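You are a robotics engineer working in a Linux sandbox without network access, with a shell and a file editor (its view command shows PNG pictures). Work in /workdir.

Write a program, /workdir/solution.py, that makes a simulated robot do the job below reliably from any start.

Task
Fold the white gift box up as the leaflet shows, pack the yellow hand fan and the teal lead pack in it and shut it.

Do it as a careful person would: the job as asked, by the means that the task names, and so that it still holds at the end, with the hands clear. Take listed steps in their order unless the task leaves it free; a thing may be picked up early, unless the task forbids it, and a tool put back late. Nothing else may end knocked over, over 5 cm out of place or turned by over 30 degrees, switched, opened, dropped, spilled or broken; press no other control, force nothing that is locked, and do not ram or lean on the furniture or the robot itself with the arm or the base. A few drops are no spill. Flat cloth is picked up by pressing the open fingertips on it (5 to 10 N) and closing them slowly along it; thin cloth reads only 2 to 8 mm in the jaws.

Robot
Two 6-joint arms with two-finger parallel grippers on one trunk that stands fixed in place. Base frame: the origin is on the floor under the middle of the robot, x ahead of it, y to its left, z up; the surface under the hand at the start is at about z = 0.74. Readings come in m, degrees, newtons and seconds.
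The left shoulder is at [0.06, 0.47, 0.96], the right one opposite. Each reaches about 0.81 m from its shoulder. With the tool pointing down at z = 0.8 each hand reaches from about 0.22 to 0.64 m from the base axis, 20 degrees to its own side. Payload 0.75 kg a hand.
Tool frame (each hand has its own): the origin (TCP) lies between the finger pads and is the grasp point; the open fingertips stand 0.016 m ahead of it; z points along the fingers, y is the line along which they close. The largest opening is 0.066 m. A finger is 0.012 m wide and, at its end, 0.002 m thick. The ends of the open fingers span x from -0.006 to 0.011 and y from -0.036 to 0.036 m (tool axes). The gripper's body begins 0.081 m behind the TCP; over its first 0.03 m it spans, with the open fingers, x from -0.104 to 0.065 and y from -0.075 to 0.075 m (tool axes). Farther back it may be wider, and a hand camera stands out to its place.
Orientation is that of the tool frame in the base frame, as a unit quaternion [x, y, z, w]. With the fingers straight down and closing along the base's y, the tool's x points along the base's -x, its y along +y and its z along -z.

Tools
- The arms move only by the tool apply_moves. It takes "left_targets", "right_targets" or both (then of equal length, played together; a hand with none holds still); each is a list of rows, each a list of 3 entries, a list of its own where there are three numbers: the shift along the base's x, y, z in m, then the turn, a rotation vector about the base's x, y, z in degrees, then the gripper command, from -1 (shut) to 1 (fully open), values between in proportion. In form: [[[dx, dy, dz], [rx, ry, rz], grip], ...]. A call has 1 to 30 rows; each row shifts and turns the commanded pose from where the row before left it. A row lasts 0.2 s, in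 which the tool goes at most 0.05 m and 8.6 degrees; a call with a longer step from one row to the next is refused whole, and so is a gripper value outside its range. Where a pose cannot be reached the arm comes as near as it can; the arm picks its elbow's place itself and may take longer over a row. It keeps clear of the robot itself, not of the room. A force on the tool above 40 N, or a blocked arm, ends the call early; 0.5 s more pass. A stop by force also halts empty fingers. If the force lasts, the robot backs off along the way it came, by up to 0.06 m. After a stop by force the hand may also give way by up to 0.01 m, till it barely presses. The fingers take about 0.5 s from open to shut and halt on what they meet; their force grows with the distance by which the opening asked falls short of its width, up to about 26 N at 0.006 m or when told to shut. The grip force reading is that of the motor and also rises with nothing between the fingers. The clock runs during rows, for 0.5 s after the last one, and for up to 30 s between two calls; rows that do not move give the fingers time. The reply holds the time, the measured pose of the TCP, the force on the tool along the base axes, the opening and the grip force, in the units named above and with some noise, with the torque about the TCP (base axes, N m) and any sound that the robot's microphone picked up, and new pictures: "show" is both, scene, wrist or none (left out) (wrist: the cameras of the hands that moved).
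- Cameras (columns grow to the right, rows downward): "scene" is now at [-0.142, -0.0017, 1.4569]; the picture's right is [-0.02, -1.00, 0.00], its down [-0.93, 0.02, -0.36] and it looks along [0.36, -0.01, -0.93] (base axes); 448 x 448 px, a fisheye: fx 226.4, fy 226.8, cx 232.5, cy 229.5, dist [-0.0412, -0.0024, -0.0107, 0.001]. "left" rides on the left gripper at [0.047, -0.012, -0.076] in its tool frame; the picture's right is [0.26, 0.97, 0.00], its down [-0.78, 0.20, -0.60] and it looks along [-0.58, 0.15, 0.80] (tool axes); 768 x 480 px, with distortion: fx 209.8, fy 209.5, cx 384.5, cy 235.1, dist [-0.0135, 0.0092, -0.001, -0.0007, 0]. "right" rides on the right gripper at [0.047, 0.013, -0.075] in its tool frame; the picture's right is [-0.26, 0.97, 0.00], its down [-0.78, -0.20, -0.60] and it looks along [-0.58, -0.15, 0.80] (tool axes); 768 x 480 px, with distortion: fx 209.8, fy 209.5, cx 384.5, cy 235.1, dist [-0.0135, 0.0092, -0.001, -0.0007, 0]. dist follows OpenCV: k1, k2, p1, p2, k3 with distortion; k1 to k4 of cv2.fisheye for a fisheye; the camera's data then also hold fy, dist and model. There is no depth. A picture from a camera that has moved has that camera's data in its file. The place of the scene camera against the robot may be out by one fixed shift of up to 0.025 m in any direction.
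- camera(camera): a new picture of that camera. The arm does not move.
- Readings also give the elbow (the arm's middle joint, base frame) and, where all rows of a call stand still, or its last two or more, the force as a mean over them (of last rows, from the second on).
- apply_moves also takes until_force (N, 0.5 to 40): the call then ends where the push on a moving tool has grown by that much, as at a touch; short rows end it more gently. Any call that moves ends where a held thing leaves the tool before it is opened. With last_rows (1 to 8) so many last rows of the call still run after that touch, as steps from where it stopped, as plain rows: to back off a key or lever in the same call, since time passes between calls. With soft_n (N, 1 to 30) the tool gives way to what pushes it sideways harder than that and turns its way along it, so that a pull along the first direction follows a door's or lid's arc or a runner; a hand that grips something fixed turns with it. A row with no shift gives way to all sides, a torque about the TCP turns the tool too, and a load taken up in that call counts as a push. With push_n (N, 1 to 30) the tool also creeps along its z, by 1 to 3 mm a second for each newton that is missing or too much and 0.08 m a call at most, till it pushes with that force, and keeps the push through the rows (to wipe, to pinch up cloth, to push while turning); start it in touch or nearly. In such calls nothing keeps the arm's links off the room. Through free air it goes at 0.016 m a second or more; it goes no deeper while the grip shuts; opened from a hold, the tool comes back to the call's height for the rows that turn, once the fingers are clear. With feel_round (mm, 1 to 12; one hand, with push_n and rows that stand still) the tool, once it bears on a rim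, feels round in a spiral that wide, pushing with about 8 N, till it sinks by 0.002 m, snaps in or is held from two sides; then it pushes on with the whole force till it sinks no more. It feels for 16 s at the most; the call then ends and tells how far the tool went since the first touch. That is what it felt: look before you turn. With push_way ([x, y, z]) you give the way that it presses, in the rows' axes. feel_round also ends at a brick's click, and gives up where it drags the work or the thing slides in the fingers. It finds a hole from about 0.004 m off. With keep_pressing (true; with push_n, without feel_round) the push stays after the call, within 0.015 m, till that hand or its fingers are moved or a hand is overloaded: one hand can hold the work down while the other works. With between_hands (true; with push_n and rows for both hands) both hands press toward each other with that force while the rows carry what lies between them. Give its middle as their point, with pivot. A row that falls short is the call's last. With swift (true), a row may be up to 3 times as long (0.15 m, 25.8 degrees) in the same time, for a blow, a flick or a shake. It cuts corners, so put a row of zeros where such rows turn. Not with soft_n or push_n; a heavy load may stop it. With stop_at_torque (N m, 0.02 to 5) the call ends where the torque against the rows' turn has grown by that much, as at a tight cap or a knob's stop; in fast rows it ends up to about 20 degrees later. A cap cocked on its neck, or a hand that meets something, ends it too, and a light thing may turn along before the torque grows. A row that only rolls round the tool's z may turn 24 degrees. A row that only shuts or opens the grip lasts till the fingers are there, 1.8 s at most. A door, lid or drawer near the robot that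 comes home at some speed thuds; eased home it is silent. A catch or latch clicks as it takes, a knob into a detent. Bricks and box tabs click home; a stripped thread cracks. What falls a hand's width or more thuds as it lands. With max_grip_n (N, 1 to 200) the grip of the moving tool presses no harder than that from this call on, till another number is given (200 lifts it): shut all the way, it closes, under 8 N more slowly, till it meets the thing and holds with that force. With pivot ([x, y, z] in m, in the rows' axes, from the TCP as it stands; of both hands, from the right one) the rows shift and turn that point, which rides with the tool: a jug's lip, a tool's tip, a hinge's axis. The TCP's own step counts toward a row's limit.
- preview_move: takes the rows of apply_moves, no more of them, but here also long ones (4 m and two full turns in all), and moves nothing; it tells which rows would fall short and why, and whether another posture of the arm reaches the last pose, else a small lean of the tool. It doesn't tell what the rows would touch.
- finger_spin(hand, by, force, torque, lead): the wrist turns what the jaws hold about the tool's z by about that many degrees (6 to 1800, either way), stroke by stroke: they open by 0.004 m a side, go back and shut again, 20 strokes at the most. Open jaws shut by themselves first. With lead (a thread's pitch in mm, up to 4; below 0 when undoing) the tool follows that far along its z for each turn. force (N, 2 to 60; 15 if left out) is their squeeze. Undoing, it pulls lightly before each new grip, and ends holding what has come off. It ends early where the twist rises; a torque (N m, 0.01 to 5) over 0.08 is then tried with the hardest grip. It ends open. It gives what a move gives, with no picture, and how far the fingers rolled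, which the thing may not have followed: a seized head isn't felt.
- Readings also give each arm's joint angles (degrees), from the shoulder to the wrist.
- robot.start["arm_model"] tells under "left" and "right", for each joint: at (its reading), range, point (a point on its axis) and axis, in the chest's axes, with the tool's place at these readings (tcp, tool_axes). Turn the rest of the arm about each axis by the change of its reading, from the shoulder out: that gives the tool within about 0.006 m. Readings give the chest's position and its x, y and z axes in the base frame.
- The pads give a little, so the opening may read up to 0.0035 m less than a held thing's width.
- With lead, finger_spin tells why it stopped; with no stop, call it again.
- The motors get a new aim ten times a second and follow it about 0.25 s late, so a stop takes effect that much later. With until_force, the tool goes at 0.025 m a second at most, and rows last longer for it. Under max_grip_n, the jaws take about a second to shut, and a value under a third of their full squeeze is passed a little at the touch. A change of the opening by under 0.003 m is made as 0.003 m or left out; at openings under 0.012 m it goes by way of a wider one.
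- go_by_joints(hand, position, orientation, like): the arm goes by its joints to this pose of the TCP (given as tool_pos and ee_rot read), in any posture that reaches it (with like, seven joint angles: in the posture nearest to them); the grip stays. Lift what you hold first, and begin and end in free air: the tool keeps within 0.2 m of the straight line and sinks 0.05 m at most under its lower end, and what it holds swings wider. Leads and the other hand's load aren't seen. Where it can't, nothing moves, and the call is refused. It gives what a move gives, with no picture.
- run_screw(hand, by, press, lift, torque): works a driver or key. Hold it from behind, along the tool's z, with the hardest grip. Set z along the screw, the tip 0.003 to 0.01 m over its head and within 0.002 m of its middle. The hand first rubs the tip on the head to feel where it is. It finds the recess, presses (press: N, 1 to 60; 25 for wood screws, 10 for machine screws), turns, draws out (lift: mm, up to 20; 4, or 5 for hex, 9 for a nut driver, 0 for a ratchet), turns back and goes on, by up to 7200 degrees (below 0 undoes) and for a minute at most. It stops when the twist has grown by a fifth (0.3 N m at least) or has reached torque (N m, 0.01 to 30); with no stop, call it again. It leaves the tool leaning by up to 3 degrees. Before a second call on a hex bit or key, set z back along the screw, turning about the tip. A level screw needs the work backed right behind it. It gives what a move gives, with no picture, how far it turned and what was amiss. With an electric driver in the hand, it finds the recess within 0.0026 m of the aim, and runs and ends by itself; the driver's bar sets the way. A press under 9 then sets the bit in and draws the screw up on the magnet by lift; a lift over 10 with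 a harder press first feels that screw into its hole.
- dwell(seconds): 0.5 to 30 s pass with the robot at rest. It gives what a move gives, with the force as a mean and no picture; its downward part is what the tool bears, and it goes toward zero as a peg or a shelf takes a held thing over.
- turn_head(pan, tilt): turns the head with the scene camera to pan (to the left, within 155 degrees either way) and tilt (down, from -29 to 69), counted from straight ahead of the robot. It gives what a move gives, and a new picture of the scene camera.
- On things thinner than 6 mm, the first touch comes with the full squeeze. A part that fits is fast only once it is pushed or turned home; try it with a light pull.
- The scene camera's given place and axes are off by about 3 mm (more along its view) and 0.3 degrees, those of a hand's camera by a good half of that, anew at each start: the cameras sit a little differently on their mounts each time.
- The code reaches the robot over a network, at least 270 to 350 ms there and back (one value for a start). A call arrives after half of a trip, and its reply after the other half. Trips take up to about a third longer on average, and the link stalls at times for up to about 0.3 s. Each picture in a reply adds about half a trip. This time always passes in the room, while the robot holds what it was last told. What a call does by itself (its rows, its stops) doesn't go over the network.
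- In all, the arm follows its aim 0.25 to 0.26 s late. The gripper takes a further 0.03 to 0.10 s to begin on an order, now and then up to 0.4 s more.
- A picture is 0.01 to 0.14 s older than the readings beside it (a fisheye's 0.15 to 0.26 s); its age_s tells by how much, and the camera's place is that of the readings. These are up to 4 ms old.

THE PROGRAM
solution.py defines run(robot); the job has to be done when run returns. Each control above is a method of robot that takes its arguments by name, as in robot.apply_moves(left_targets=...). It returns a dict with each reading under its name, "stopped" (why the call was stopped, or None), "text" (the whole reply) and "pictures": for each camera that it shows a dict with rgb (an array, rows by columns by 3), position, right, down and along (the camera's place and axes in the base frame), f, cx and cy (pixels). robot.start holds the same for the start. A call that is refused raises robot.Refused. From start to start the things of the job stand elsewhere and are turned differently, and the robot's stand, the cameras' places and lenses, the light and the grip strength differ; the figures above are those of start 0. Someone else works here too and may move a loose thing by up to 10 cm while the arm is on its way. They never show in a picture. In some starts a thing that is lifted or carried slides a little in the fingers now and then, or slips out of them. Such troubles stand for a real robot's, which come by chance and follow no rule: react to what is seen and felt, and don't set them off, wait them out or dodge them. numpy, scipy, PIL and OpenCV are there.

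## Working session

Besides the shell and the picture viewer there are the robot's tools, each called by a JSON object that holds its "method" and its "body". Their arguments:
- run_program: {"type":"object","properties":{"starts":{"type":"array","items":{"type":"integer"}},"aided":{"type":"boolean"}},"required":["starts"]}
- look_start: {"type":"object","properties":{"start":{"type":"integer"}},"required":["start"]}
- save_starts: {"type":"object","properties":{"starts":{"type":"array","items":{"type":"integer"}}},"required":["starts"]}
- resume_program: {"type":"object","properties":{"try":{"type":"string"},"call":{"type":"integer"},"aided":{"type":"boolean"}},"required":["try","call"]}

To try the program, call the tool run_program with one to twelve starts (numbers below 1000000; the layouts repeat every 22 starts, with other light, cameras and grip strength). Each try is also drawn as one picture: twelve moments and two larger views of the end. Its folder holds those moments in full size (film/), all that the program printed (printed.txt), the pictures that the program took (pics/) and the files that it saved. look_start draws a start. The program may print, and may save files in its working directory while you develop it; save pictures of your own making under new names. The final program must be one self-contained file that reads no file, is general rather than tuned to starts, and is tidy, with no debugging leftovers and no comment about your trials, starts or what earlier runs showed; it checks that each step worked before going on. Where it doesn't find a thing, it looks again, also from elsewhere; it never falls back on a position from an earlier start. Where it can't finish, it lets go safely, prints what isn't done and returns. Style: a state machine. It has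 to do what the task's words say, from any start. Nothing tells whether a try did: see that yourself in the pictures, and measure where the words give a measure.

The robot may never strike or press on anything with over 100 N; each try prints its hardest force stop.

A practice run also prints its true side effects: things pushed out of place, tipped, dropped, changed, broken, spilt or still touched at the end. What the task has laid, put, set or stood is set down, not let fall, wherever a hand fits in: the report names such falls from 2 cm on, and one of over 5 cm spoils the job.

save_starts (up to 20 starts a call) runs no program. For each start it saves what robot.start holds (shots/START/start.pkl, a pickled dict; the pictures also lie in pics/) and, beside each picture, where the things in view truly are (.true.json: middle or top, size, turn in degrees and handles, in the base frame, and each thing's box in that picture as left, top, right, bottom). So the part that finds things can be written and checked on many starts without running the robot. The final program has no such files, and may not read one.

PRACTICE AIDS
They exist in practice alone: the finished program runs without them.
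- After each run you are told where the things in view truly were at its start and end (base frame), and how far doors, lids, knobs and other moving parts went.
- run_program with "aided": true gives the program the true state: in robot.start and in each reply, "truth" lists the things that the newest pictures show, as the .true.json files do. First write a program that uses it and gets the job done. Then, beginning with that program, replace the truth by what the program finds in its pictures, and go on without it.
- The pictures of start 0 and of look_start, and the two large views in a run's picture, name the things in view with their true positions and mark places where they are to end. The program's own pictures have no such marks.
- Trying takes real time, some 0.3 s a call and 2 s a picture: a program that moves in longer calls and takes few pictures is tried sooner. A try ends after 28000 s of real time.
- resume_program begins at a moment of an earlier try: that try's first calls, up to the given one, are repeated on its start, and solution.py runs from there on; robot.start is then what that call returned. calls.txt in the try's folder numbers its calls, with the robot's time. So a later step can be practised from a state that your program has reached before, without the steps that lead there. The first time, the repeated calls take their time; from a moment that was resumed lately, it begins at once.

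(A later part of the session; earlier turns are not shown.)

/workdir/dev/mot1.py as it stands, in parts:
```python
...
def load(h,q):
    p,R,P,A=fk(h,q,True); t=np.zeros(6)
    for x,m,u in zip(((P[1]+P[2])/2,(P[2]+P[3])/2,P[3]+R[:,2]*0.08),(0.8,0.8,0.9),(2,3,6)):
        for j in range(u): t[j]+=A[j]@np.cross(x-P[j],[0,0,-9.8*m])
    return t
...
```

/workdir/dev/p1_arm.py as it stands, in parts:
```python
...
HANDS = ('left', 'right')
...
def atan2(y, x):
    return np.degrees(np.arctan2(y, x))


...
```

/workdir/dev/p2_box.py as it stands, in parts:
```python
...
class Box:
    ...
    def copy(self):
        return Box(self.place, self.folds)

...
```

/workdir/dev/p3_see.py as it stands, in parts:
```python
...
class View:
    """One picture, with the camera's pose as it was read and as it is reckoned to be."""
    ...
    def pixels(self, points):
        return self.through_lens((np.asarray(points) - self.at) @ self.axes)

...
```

View /workdir/v.png

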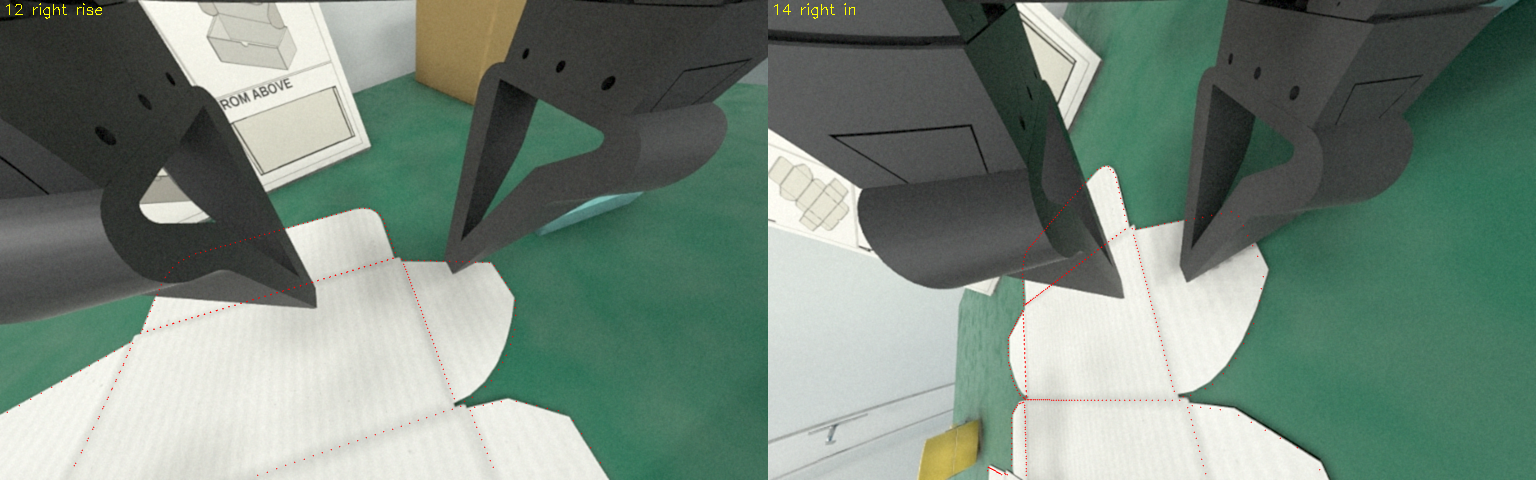

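```bash
cd /workdir; grep -hE "[lr]t=-?[0-9]{2}" runs/*/printed.txt | head -20; grep -lE "[lr]t=-?[0-9]{2}" runs/*/printed.txt; grep -E " T " runs/016_start2/printed.txt | tail -12; python3 - <<'E'
import pickle
L=pickle.load(open('runs/021_start18/log.pkl','rb'))
for l in L[19:]:
    print(l['n'],l['tag'],[(t['name'][15:],t['now'],t['pivot']) for t in l['r']['truth'] if 'now' in t and 'left' in t['name'] and 'wall' in t['name']], l['r']['left_grip_force'])
print(L[-2]['r']['text'])
E
```

```text
    T 17 rise90 (287, -13, -6.0, 0) li=-4 lo=68 lt=-36 rbe=1 rt=1 rw=1
    T 18 release (287, -13, -6.0, 1) li=3 lo=59 lt=-15 rbe=1 rt=1 rw=1
    T 19 in (287, -13, -6.0, 0) li=1 lo=32 lt=-21 rbe=1 rfe=1 rt=1 rw=1
    T 20 pinch (287, -13, -6.0, 0) li=19 lo=6 lt=18 rbe=1 rfe=1 rt=1 rw=1
    T 21 lift20 (287, -13, -6.0, 2) li=18 lo=17 lt=22 rbe=2 rfe=2 ro=2 rt=1 rw=2
    T 22 lift50 (287, -13, -6.0, 2) li=13 lo=47 lt=17 rbe=2 rfe=2 ro=2 rt=1 rw=2
    T 25 open (288, -13, -6.0, 0) li=10 lo=96 lt=10 rbe=1 rfe=2 rt=1 rw=1
    T 26 roll135 (288, -13, -6.0, 0) li=11 lo=104 lt=13 rbe=1 rfe=2 rt=1 rw=1
    T 27 roll160 (288, -13, -6.0, 0) li=12 lo=114 lt=15 rbe=1 rfe=2 rt=1 rw=1
    T 28 roll180 (288, -13, -6.0, 0) li=10 lo=121 lt=14 rbe=1 rfe=2 rt=1 rw=1
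    T 29 roll210 (288, -13, -6.0, 0) li=6 lo=129 lt=15 rbe=1 rfe=2 rt=1 rw=1
    T 30 roll240 (288, -13, -6.0, 0) li=-127 lo=125 lt=156 rbe=1 rfe=2 rt=1 rw=1
    T 31 release (288, -13, -6.0, 0) li=-51 lo=71 lt=82 rbe=1 rfe=2 rt=1 rw=1
    T 34 squeeze (288, -16, -6.0, 0) li=169 lo=78 lt=-86
    T 35 release (291, -9, -5.0, 9) back=1 li=124 lo=65 lt=-35 rbe=8 ro=9
    T 23 roll185 (288, -13, -7.0, 0) li=81 lo=95 lt=11
    T 24 roll205 (288, -13, -7.0, 0) li=104 lo=95 lt=12
    T 27 roll263 (288, -13, -7.0, 0) li=156 lo=95 lt=12
    T 28 roll270 (288, -13, -7.0, 0) li=156 lo=93 lt=21
    T 29 squeeze (288, -13, -7.0, 0) li=156 lo=91 lt=24
runs/014_start18/printed.txt
runs/016_start18/printed.txt
runs/021_start18/printed.txt
    T 21 z20 (312, 19, 4.0, 0) back=20 lid=-5 rw=48
    T 22 z45 (312, 19, 4.0, 0) back=44 lid=-13 rw=50
    T 23 z70 (312, 19, 4.0, 0) back=72 lid=-31 rw=50
    T 24 z95 (312, 19, 4.0, 0) back=106 lid=-65 rw=48
    T 25 z108 (312, 20, 4.0, 0) back=129 lid=-90 rw=47
    T 26 leave (309, 20, 6.0, 0) back=130 lid=-90 rw=48
    T 27 z130 (309, 21, 6.0, 2) back=143 lid=-93 rbe=-4 rfe=2 ro=2 rw=49
    T 28 z148 (308, 20, 6.0, 3) back=151 lid=-96 rbe=-18 rfe=3 ro=3 rw=50
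    T 29 z163 (309, 20, 6.0, 3) back=161 lw=5 lid=-106 rbe=-39 rfe=3 ro=3 rw=50
    T 30 back (328, 28, -1.0, 0) back=91 lw=5 lid=-60 rbe=-28 rfe=3 rw=45
    T 31 flat (325, 29, -2.0, 0) back=89 lw=5 lid=-62 rbe=-28 rfe=3 rw=-2
    T 32 release (326, 30, -2.0, 0) back=89 lbe=-26 lw=1 lid=-59 rbe=-28 rfe=3 rw=15
20 regrip [('left inner wall', 37.0, [0.308, 0.163, 0.794]), ('left wall top', 0.6, [0.307, 0.16, 0.791]), ('left outer wall', 41.7, [0.301, 0.104, 0.741])] 0.1
21 roll122 [('left wall top', 2.1, [0.304, 0.128, 0.812]), ('left inner wall', 41.7, [0.304, 0.129, 0.817]), ('left outer wall', 71.7, [0.301, 0.104, 0.741])] 0.1
22 roll160 [('left wall top', 7.3, [0.301, 0.108, 0.816]), ('left inner wall', 64.7, [0.301, 0.107, 0.821]), ('left outer wall', 87.2, [0.301, 0.104, 0.741])] 0.3
23 roll185 [('left wall top', 10.7, [0.3, 0.098, 0.816]), ('left inner wall', 80.6, [0.3, 0.096, 0.82]), ('left outer wall', 95.1, [0.301, 0.104, 0.741])] 0.0
24 roll205 [('left wall top', 11.6, [0.3, 0.098, 0.816]), ('left outer wall', 95.1, [0.301, 0.104, 0.741]), ('left inner wall', 103.8, [0.3, 0.096, 0.82])] 0.2
25 roll228 [('left inner wall', 126.5, [0.302, 0.113, 0.82]), ('left wall top', 8.9, [0.302, 0.113, 0.815]), ('left outer wall', 83.0, [0.301, 0.104, 0.741])] 0.2
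26 roll250 [('left inner wall', 146.9, [0.301, 0.107, 0.821]), ('left outer wall', 87.5, [0.301, 0.104, 0.741]), ('left wall top', 8.0, [0.301, 0.108, 0.816])] 0.1
27 roll263 [('left inner wall', 156.2, [0.3, 0.097, 0.82]), ('left outer wall', 94.6, [0.301, 0.104, 0.741]), ('left wall top', 11.9, [0.3, 0.098, 0.816])] 1.5
28 roll270 [('left inner wall', 155.6, [0.3, 0.099, 0.82]), ('left outer wall', 92.8, [0.301, 0.104, 0.741]), ('left wall top', 20.7, [0.301, 0.101, 0.816])] 0.7
29 squeeze [('left inner wall', 155.7, [0.301, 0.101, 0.82]), ('left outer wall', 91.0, [0.301, 0.104, 0.741]), ('left wall top', 24.3, [0.301, 0.103, 0.816])] 29.1
30 release [('left inner wall', 93.6, [0.306, 0.151, 0.805]), ('left wall top', 9.7, [0.306, 0.149, 0.801]), ('left outer wall', 52.9, [0.301, 0.104, 0.741])] 0.0
time_s: 73.7
left_tool_pos: [0.3049, 0.1016, 0.7901]
left_ee_rot: [0.111, 0.994, 0.0, 0.011]
left_ft_force: [2.9, -4.4, -2.6]
left_mean force: [2.46, -3.76, -1.03]
left_moment: [0.14, 0.18, 0.02]
left_width: 0.003
left_grip_force: 29.1
left_joint angles: [56.8, 32.1, 0.0, 97.9, -1.2, 49.2, 44.7]
left_elbow: [0.1749, 0.294, 1.183]
right_tool_pos: [0.2926, -0.0406, 0.7596]
right_ee_rot: [0.069, 0.972, 0.224, 0.006]
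right_ft_force: [2.1, 1.7, 19.2]
right_mean force: [0.62, 1.18, 19.69]
right_moment: [0.06, 0.23, 0.09]
right_width: 0.0
right_grip_force: 22.9
right_joint angles: [56.8, 34.8, 0.0, 106.1, 37.5, 19.6, 31.4]
right_elbow: [0.1811, -0.2859, 1.1718]
left joints allow a turn about the tool's z of: [220.0, -130.0]
chest position: [-0.0004, -0.0001, 0.9599]
chest axes: [[1.0, 0.0, 0.0002], [0.0, 1.0, -0.0001], [-0.0002, 0.0001, 1.0]]
head pan, tilt: [0.0, 62.1]
```

```bash
cd /workdir; python3 dev/ov.py 021_start18 23:rzraw 25:rzraw 27:rzraw 29:rzraw 29:lzraw 30:lzraw; ls runs/021_start18/pics | tail -12;  ls runs/021_start18/ runs/021_start18/film
```

```text
035_left.json
035_left.png
035_scene.json
035_scene.png
036_left.json
036_left.png
036_scene.json
036_scene.png
037_left.json
037_left.png
037_scene.json
037_scene.png
runs/021_start18/:
calls.txt
film
film.png
log.pkl
pics
printed.txt
solution.py

runs/021_start18/film:
00_0s.png
01_11s.png
02_23s.png
03_31s.png
04_42s.png
05_52s.png
06_58s.png
07_63s.png
08_68s.png
09_69s.png
10_74s.png
11_79s.png
```

```bash
cd /workdir; python3 dev/ov.py 021_start18 22:lraw 24:lraw 26:lraw 29:lraw
```

```text
(no output)
```

View /workdir/v.png

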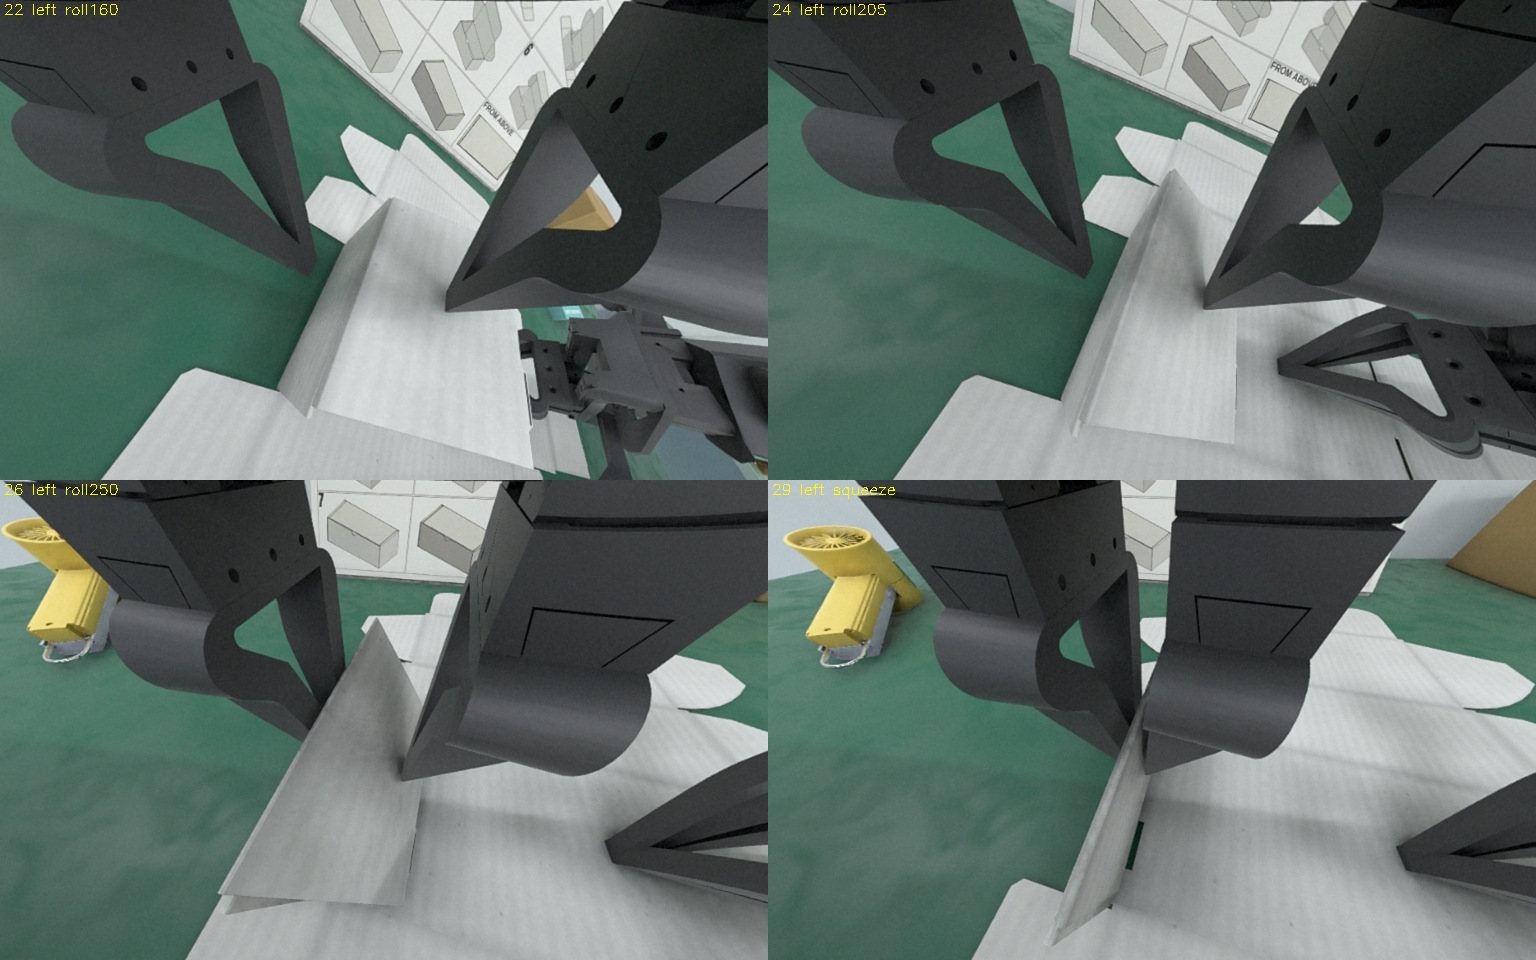

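```bash
cd /workdir; grep -E -A1 "^#(2[3-9]|3[0-5]) " runs/016_start18/printed.txt | cut -c1-170; echo; grep -E -A1 "^#(1[4-9]|2[0-9]|3[0-5]) " runs/014_start18/printed.txt | cut -c1-170
```

```text
#23 lift90 l t 60.2 p [ -3.3 108.7 127.4] e [-3.3 -0.4 -2.3] felt [ 0.2  0.3 -0.8] F [-7  8 -2] w0.8
    T 23 lift90 (287, -15, -7.0, 0) li=15 lo=89 lt=-3
#24 ease l t 62.8 p [ -1.7 167.  111.5] e [-1.7 -3.2  0.5] felt [ 0.9 -0.3 -5.7] F [ 4 -7 -2] w0.8
    T 24 ease (287, -15, -7.0, 0) li=39 lo=50
#25 regrip l t 66.9 p [  0.9 206.5  88.1] e [ 0.9 -1.   0.4] felt [ 0.3 -0.2 -0.8] F [1 0 3] w65.6
    T 25 regrip (287, -15, -7.0, 0) li=39 lo=39
#26 roll125 l t 70.2 p [  1.2 141.4  93.7] e [ 1.2 -0.5 -1. ] felt [-0.5  0.5  0.2] F [-4  4  2] w65.6
    T 26 roll125 (287, -15, -7.0, 0) li=46 lo=50
#27 roll155 l t 72.6 p [ 1.5 94.2 96.5] e [ 1.5 -8.1 14.4] felt [ 0.7  0.1 -3.7] F [-7  5 17] w66.2
    T 27 roll155 (287, -15, -7.0, 0) li=39 lo=87
#28 roll180 l t 74.4 p [ 1.7 79.5 85.5] e [  1.7 -14.3  20.9] felt [ 1.8 -0.2 -2.9] F [-9  2 19] w64.8
    T 28 roll180 (287, -15, -7.0, 0) li=147 lo=98
#29 roll205 l t 76.1 p [ 1.9 75.8 80.8] e [  1.9 -19.5  31.9] felt [ 1.9  0.3 -4.1] F [-11   3  28] w64.5
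    T 29 roll205 (287, -15, -7.0, 0) li=159 lo=100
#30 roll230 l t 78.0 p [ 2.2 80.4 73. ] e [  2.2 -21.3  35.8] felt [ 2.9 -1.3 -6.8] F [-13   5  32] w65.6
    T 30 roll230 (287, -15, -7.0, 0) li=162 lo=94
#31 roll250 l t 79.6 p [ 2.  90.2 64.6] e [  2.  -18.   33.6] felt [  3.7  -3.1 -14.6] F [-15   9  33] w65.9
    T 31 roll250 (287, -15, -7.0, 0) li=166 lo=86
--
#32 roll265 l t 80.9 p [ 1.3 98.4 61.1] e [0. 0. 0.] felt [  0.8  -1.  -12.7] F [ 2 -2  7] w65.9
    T 32 roll265 (287, -15, -7.0, 0) li=168 lo=80
#33 roll270 l t 83.1 p [ 2.4 99.6 60.5] e [  2.4 -16.4  32.7] felt [  2.5  -1.4 -18.2] F [-12   6  33] w65.9
    T 33 roll270 (287, -15, -6.0, 0) li=169 lo=79
#34 squeeze l t 84.7 p [  2.7 100.3  60.1] e [  2.7 -15.7  32.3] felt [  2.7  -1.9 -19.9] F [-11   5  34] w65.9
    T 34 squeeze (288, -16, -6.0, 0) li=169 lo=78 lt=-86
#35 release l t 89.3 p [  1.1 111.5  98.3] e [ 1.1 -4.5 -9.6] felt [-1.   1.6 -5.3] F [  3  -7 -21] w66.2
    T 35 release (291, -9, -5.0, 9) back=1 li=124 lo=65 lt=-35 rbe=8 ro=9

#19 in l t 52.3 p [  0.3 232.7  38. ] e [ 0.3 -0.3  0.1] felt [-0.4  0.2 -0.3] F [-4  2  3] w36.2
    T 19 in (287, -13, -6.0, 0) li=1 lo=32 lt=-21 rbe=1 rfe=1 rt=1 rw=1
#20 pinch l t 54.3 p [  0.8 229.3  38.5] e [ 0.8 -3.7  0.6] felt [-0.8  2.1  1.5] F [-3 -4  2] w1.1
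    T 20 pinch (287, -13, -6.0, 0) li=19 lo=6 lt=18 rbe=1 rfe=1 rt=1 rw=1
#21 lift20 l t 56.3 p [  0.1 214.6  72.8] e [ 0.1 -2.8  0. ] felt [ 0.5 -0.3 -3.6] F [ 1 -1 -5] w0.8
    T 21 lift20 (287, -13, -6.0, 2) li=18 lo=17 lt=22 rbe=2 rfe=2 ro=2 rt=1 rw=2
#22 lift50 l t 58.7 p [ -1.1 176.  111.2] e [-1.1 -1.2 -0.6] felt [ 0.7 -0.8 -7. ] F [-7  5 -1] w0.8
    T 22 lift50 (287, -13, -6.0, 2) li=13 lo=47 lt=17 rbe=2 rfe=2 ro=2 rt=1 rw=2
#23 lift90 l t 61.5 p [ -2.4 108.7 128.3] e [-2.4 -0.4 -1.5] felt [ 0.4 -0.3  1.8] F [-5  8 -1] w0.8
    T 23 lift90 (288, -13, -6.0, 2) li=6 lo=89 lt=2 rbe=2 rfe=2 ro=2 rt=1 rw=2
#24 lift100 l t 63.3 p [ -3.   86.1 124.8] e [-3.  -0.8 -1.4] felt [ 0.9 -0.9  0.5] F [-7  9 -1] w0.8
    T 24 lift100 (288, -13, -6.0, 2) li=6 lo=100 lt=1 rbe=2 rfe=2 ro=2 rt=1 rw=2
#25 open l t 64.9 p [ -1.1  73.2 120.5] e [-1.1  0.4 -0.6] felt [ 0.2 -0.6  2.5] F [-6 10  0] w30.0
    T 25 open (288, -13, -6.0, 0) li=10 lo=96 lt=10 rbe=1 rfe=2 rt=1 rw=1
#26 roll135 l t 67.8 p [ -1.2  51.9 119. ] e [-1.2 -2.2  2. ] felt [ 1.2 -1.4 -6.2] F [ 6 -9 -1] w30.0
    T 26 roll135 (288, -13, -6.0, 0) li=11 lo=104 lt=13 rbe=1 rfe=2 rt=1 rw=1
#27 roll160 l t 69.6 p [-0.4 39.7 98.3] e [-0.4 -1.2 -0.3] felt [ 0.4 -0.5 -4.7] F [-5  7  1] w30.0
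    T 27 roll160 (288, -13, -6.0, 0) li=12 lo=114 lt=15 rbe=1 rfe=2 rt=1 rw=1
#28 roll180 l t 71.5 p [-0.  30.8 86.6] e [-0.  -5.7  6.9] felt [  0.7  -0.4 -10.7] F [-3  4  6] w30.2
    T 28 roll180 (288, -13, -6.0, 0) li=10 lo=121 lt=14 rbe=1 rfe=2 rt=1 rw=1
#29 roll210 l t 73.5 p [ 0.  22.  76.9] e [  0.  -19.6  24.8] felt [  0.6   1.6 -19.2] F [  1 -11  16] w31.3
    T 29 roll210 (288, -13, -6.0, 0) li=6 lo=129 lt=15 rbe=1 rfe=2 rt=1 rw=1
#30 roll240 l t 75.5 p [ 0.4 30.7 70. ] e [  0.4 -28.4  39.4] felt [ -0.    3.7 -13.1] F [  3 -20  29] w31.3
    T 30 roll240 (288, -13, -6.0, 0) li=-127 lo=125 lt=156 rbe=1 rfe=2 rt=1 rw=1
#31 release l t 82.3 p [ -3.2 152.2 175.9] e [-3.2 -1.1  1.3] felt [0.4 0.1 2.4] F [ 4 -5 -1] w29.7
    T 31 release (288, -13, -6.0, 0) li=-51 lo=71 lt=82 rbe=1 rfe=2 rt=1 rw=1
```

```bash
cd /workdir
python3 - <<'E'
import pickle,numpy as np
for f in('p1_arm','p2_box','p3_see'): exec(open('dev/'+f+'.py').read())
ims=[]
for st in (14,6):
  s0=pickle.load(open(f'shots/{st}/start.pkl','rb'))
  for c in HANDS:
    v=View(c,s0); im=(255*(s0['pictures'][c]['rgb']/255)**.75).astype(np.uint8).copy()
    for x in (600,):
      for lean,col in((0,(255,0,0)),(10,(0,0,255)),(20,(255,255,0))):
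        for y in (-205,-195,205,215) if 0 else ():
          pass
    ims.append(im[::-1,::-1]); print(st,c,v.at)
cv2.imwrite('v.png',np.vstack([np.hstack(ims[:2]),np.hstack(ims[2:])])[...,::-1])
E
```

```text
14 left [ 368.6  201.7 1047.8]
14 right [ 331.2 -166.9 1079.9]
6 left [ 363.   197.1 1073.2]
6 right [ 301.1  -54.3 1076.4]
```

View /workdir/v.png

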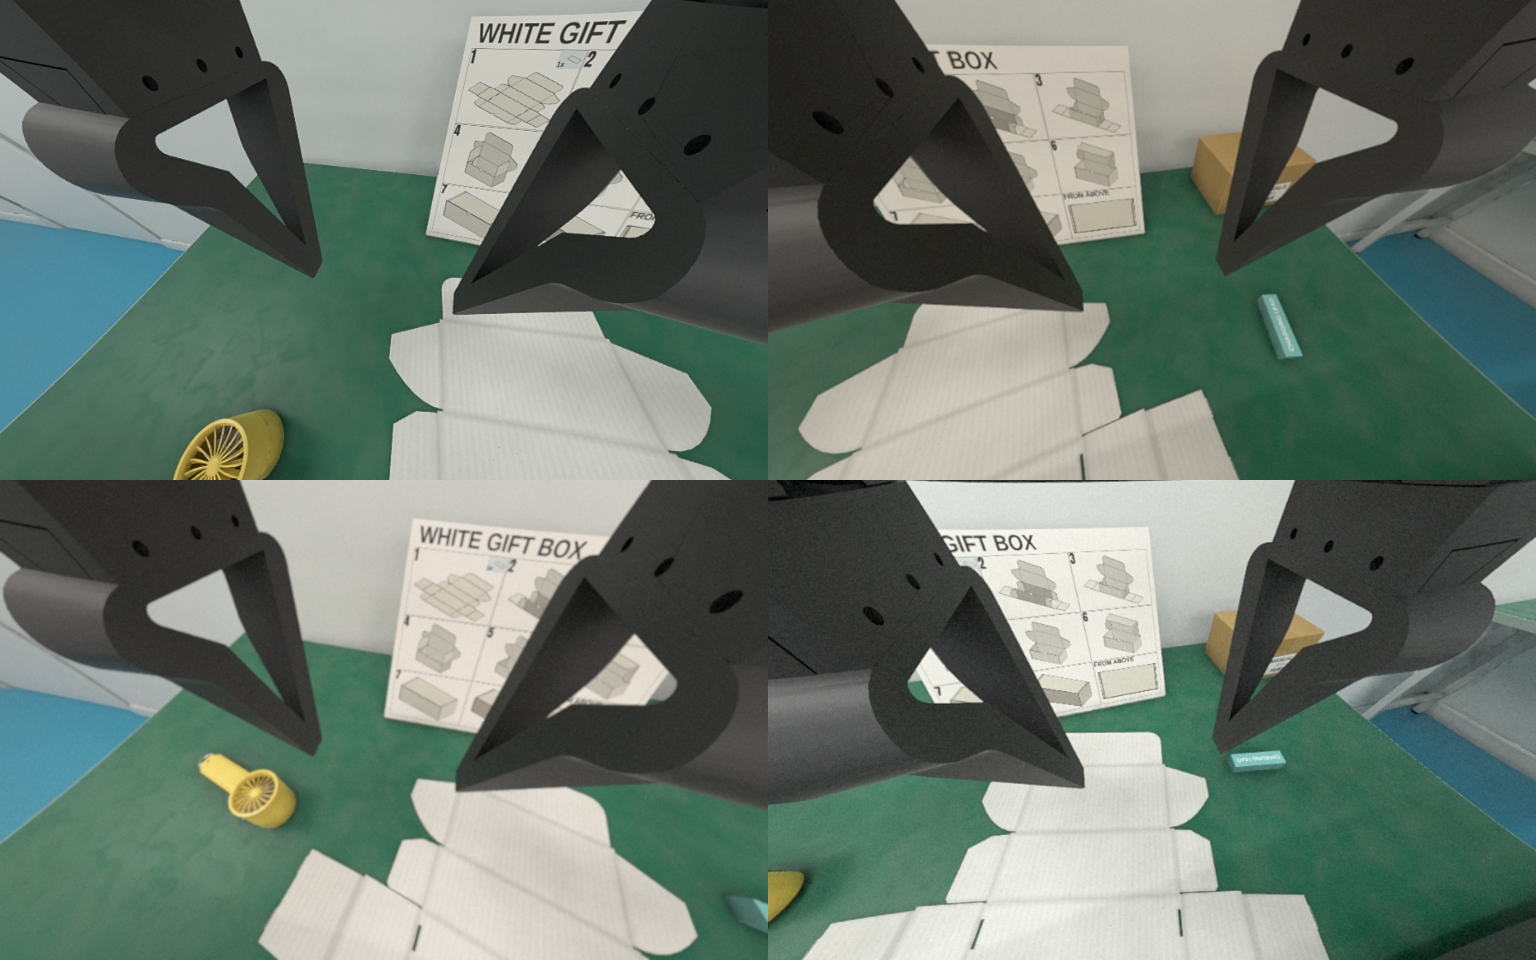

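```bash
cd /workdir; python3 - <<'E'
import pickle,numpy as np
from scipy.optimize import least_squares
for f in('p1_arm','p2_box','p3_see'): exec(open('dev/'+f+'.py').read())
for st,c,b,t in((14,'right',(377,234),(360,46)),(14,'left',(426,235),(471,16)),(6,'right',(398,215),(379,46)),(6,'left',(385,237),(413,39))):
    v=View(c,pickle.load(open(f'shots/{st}/start.pkl','rb'))); P=lambda p:np.array([767-p[0],479-p[1]])
    B=least_squares(lambda a:v.pixels(np.array([*a,740]))-P(b),[600,0]).x
    T=least_squares(lambda a:v.pixels(np.array([a[0],B[1],a[1]]))-P(t),[700,1000]).x
    print(st,c,B.round(),T.round(),atan2(T[0]-B[0],T[1]-740))
E
```

```text
14 right [ 600. -229.] [ 673. 1018.] 14.847265374840912
14 left [627. 188.] [1016.  979.] 58.50598929962483
6 right [ 608. -175.] [782. 988.] 35.03480257153116
6 left [616. 263.] [ 779. 1005.] 31.67175877195607
```

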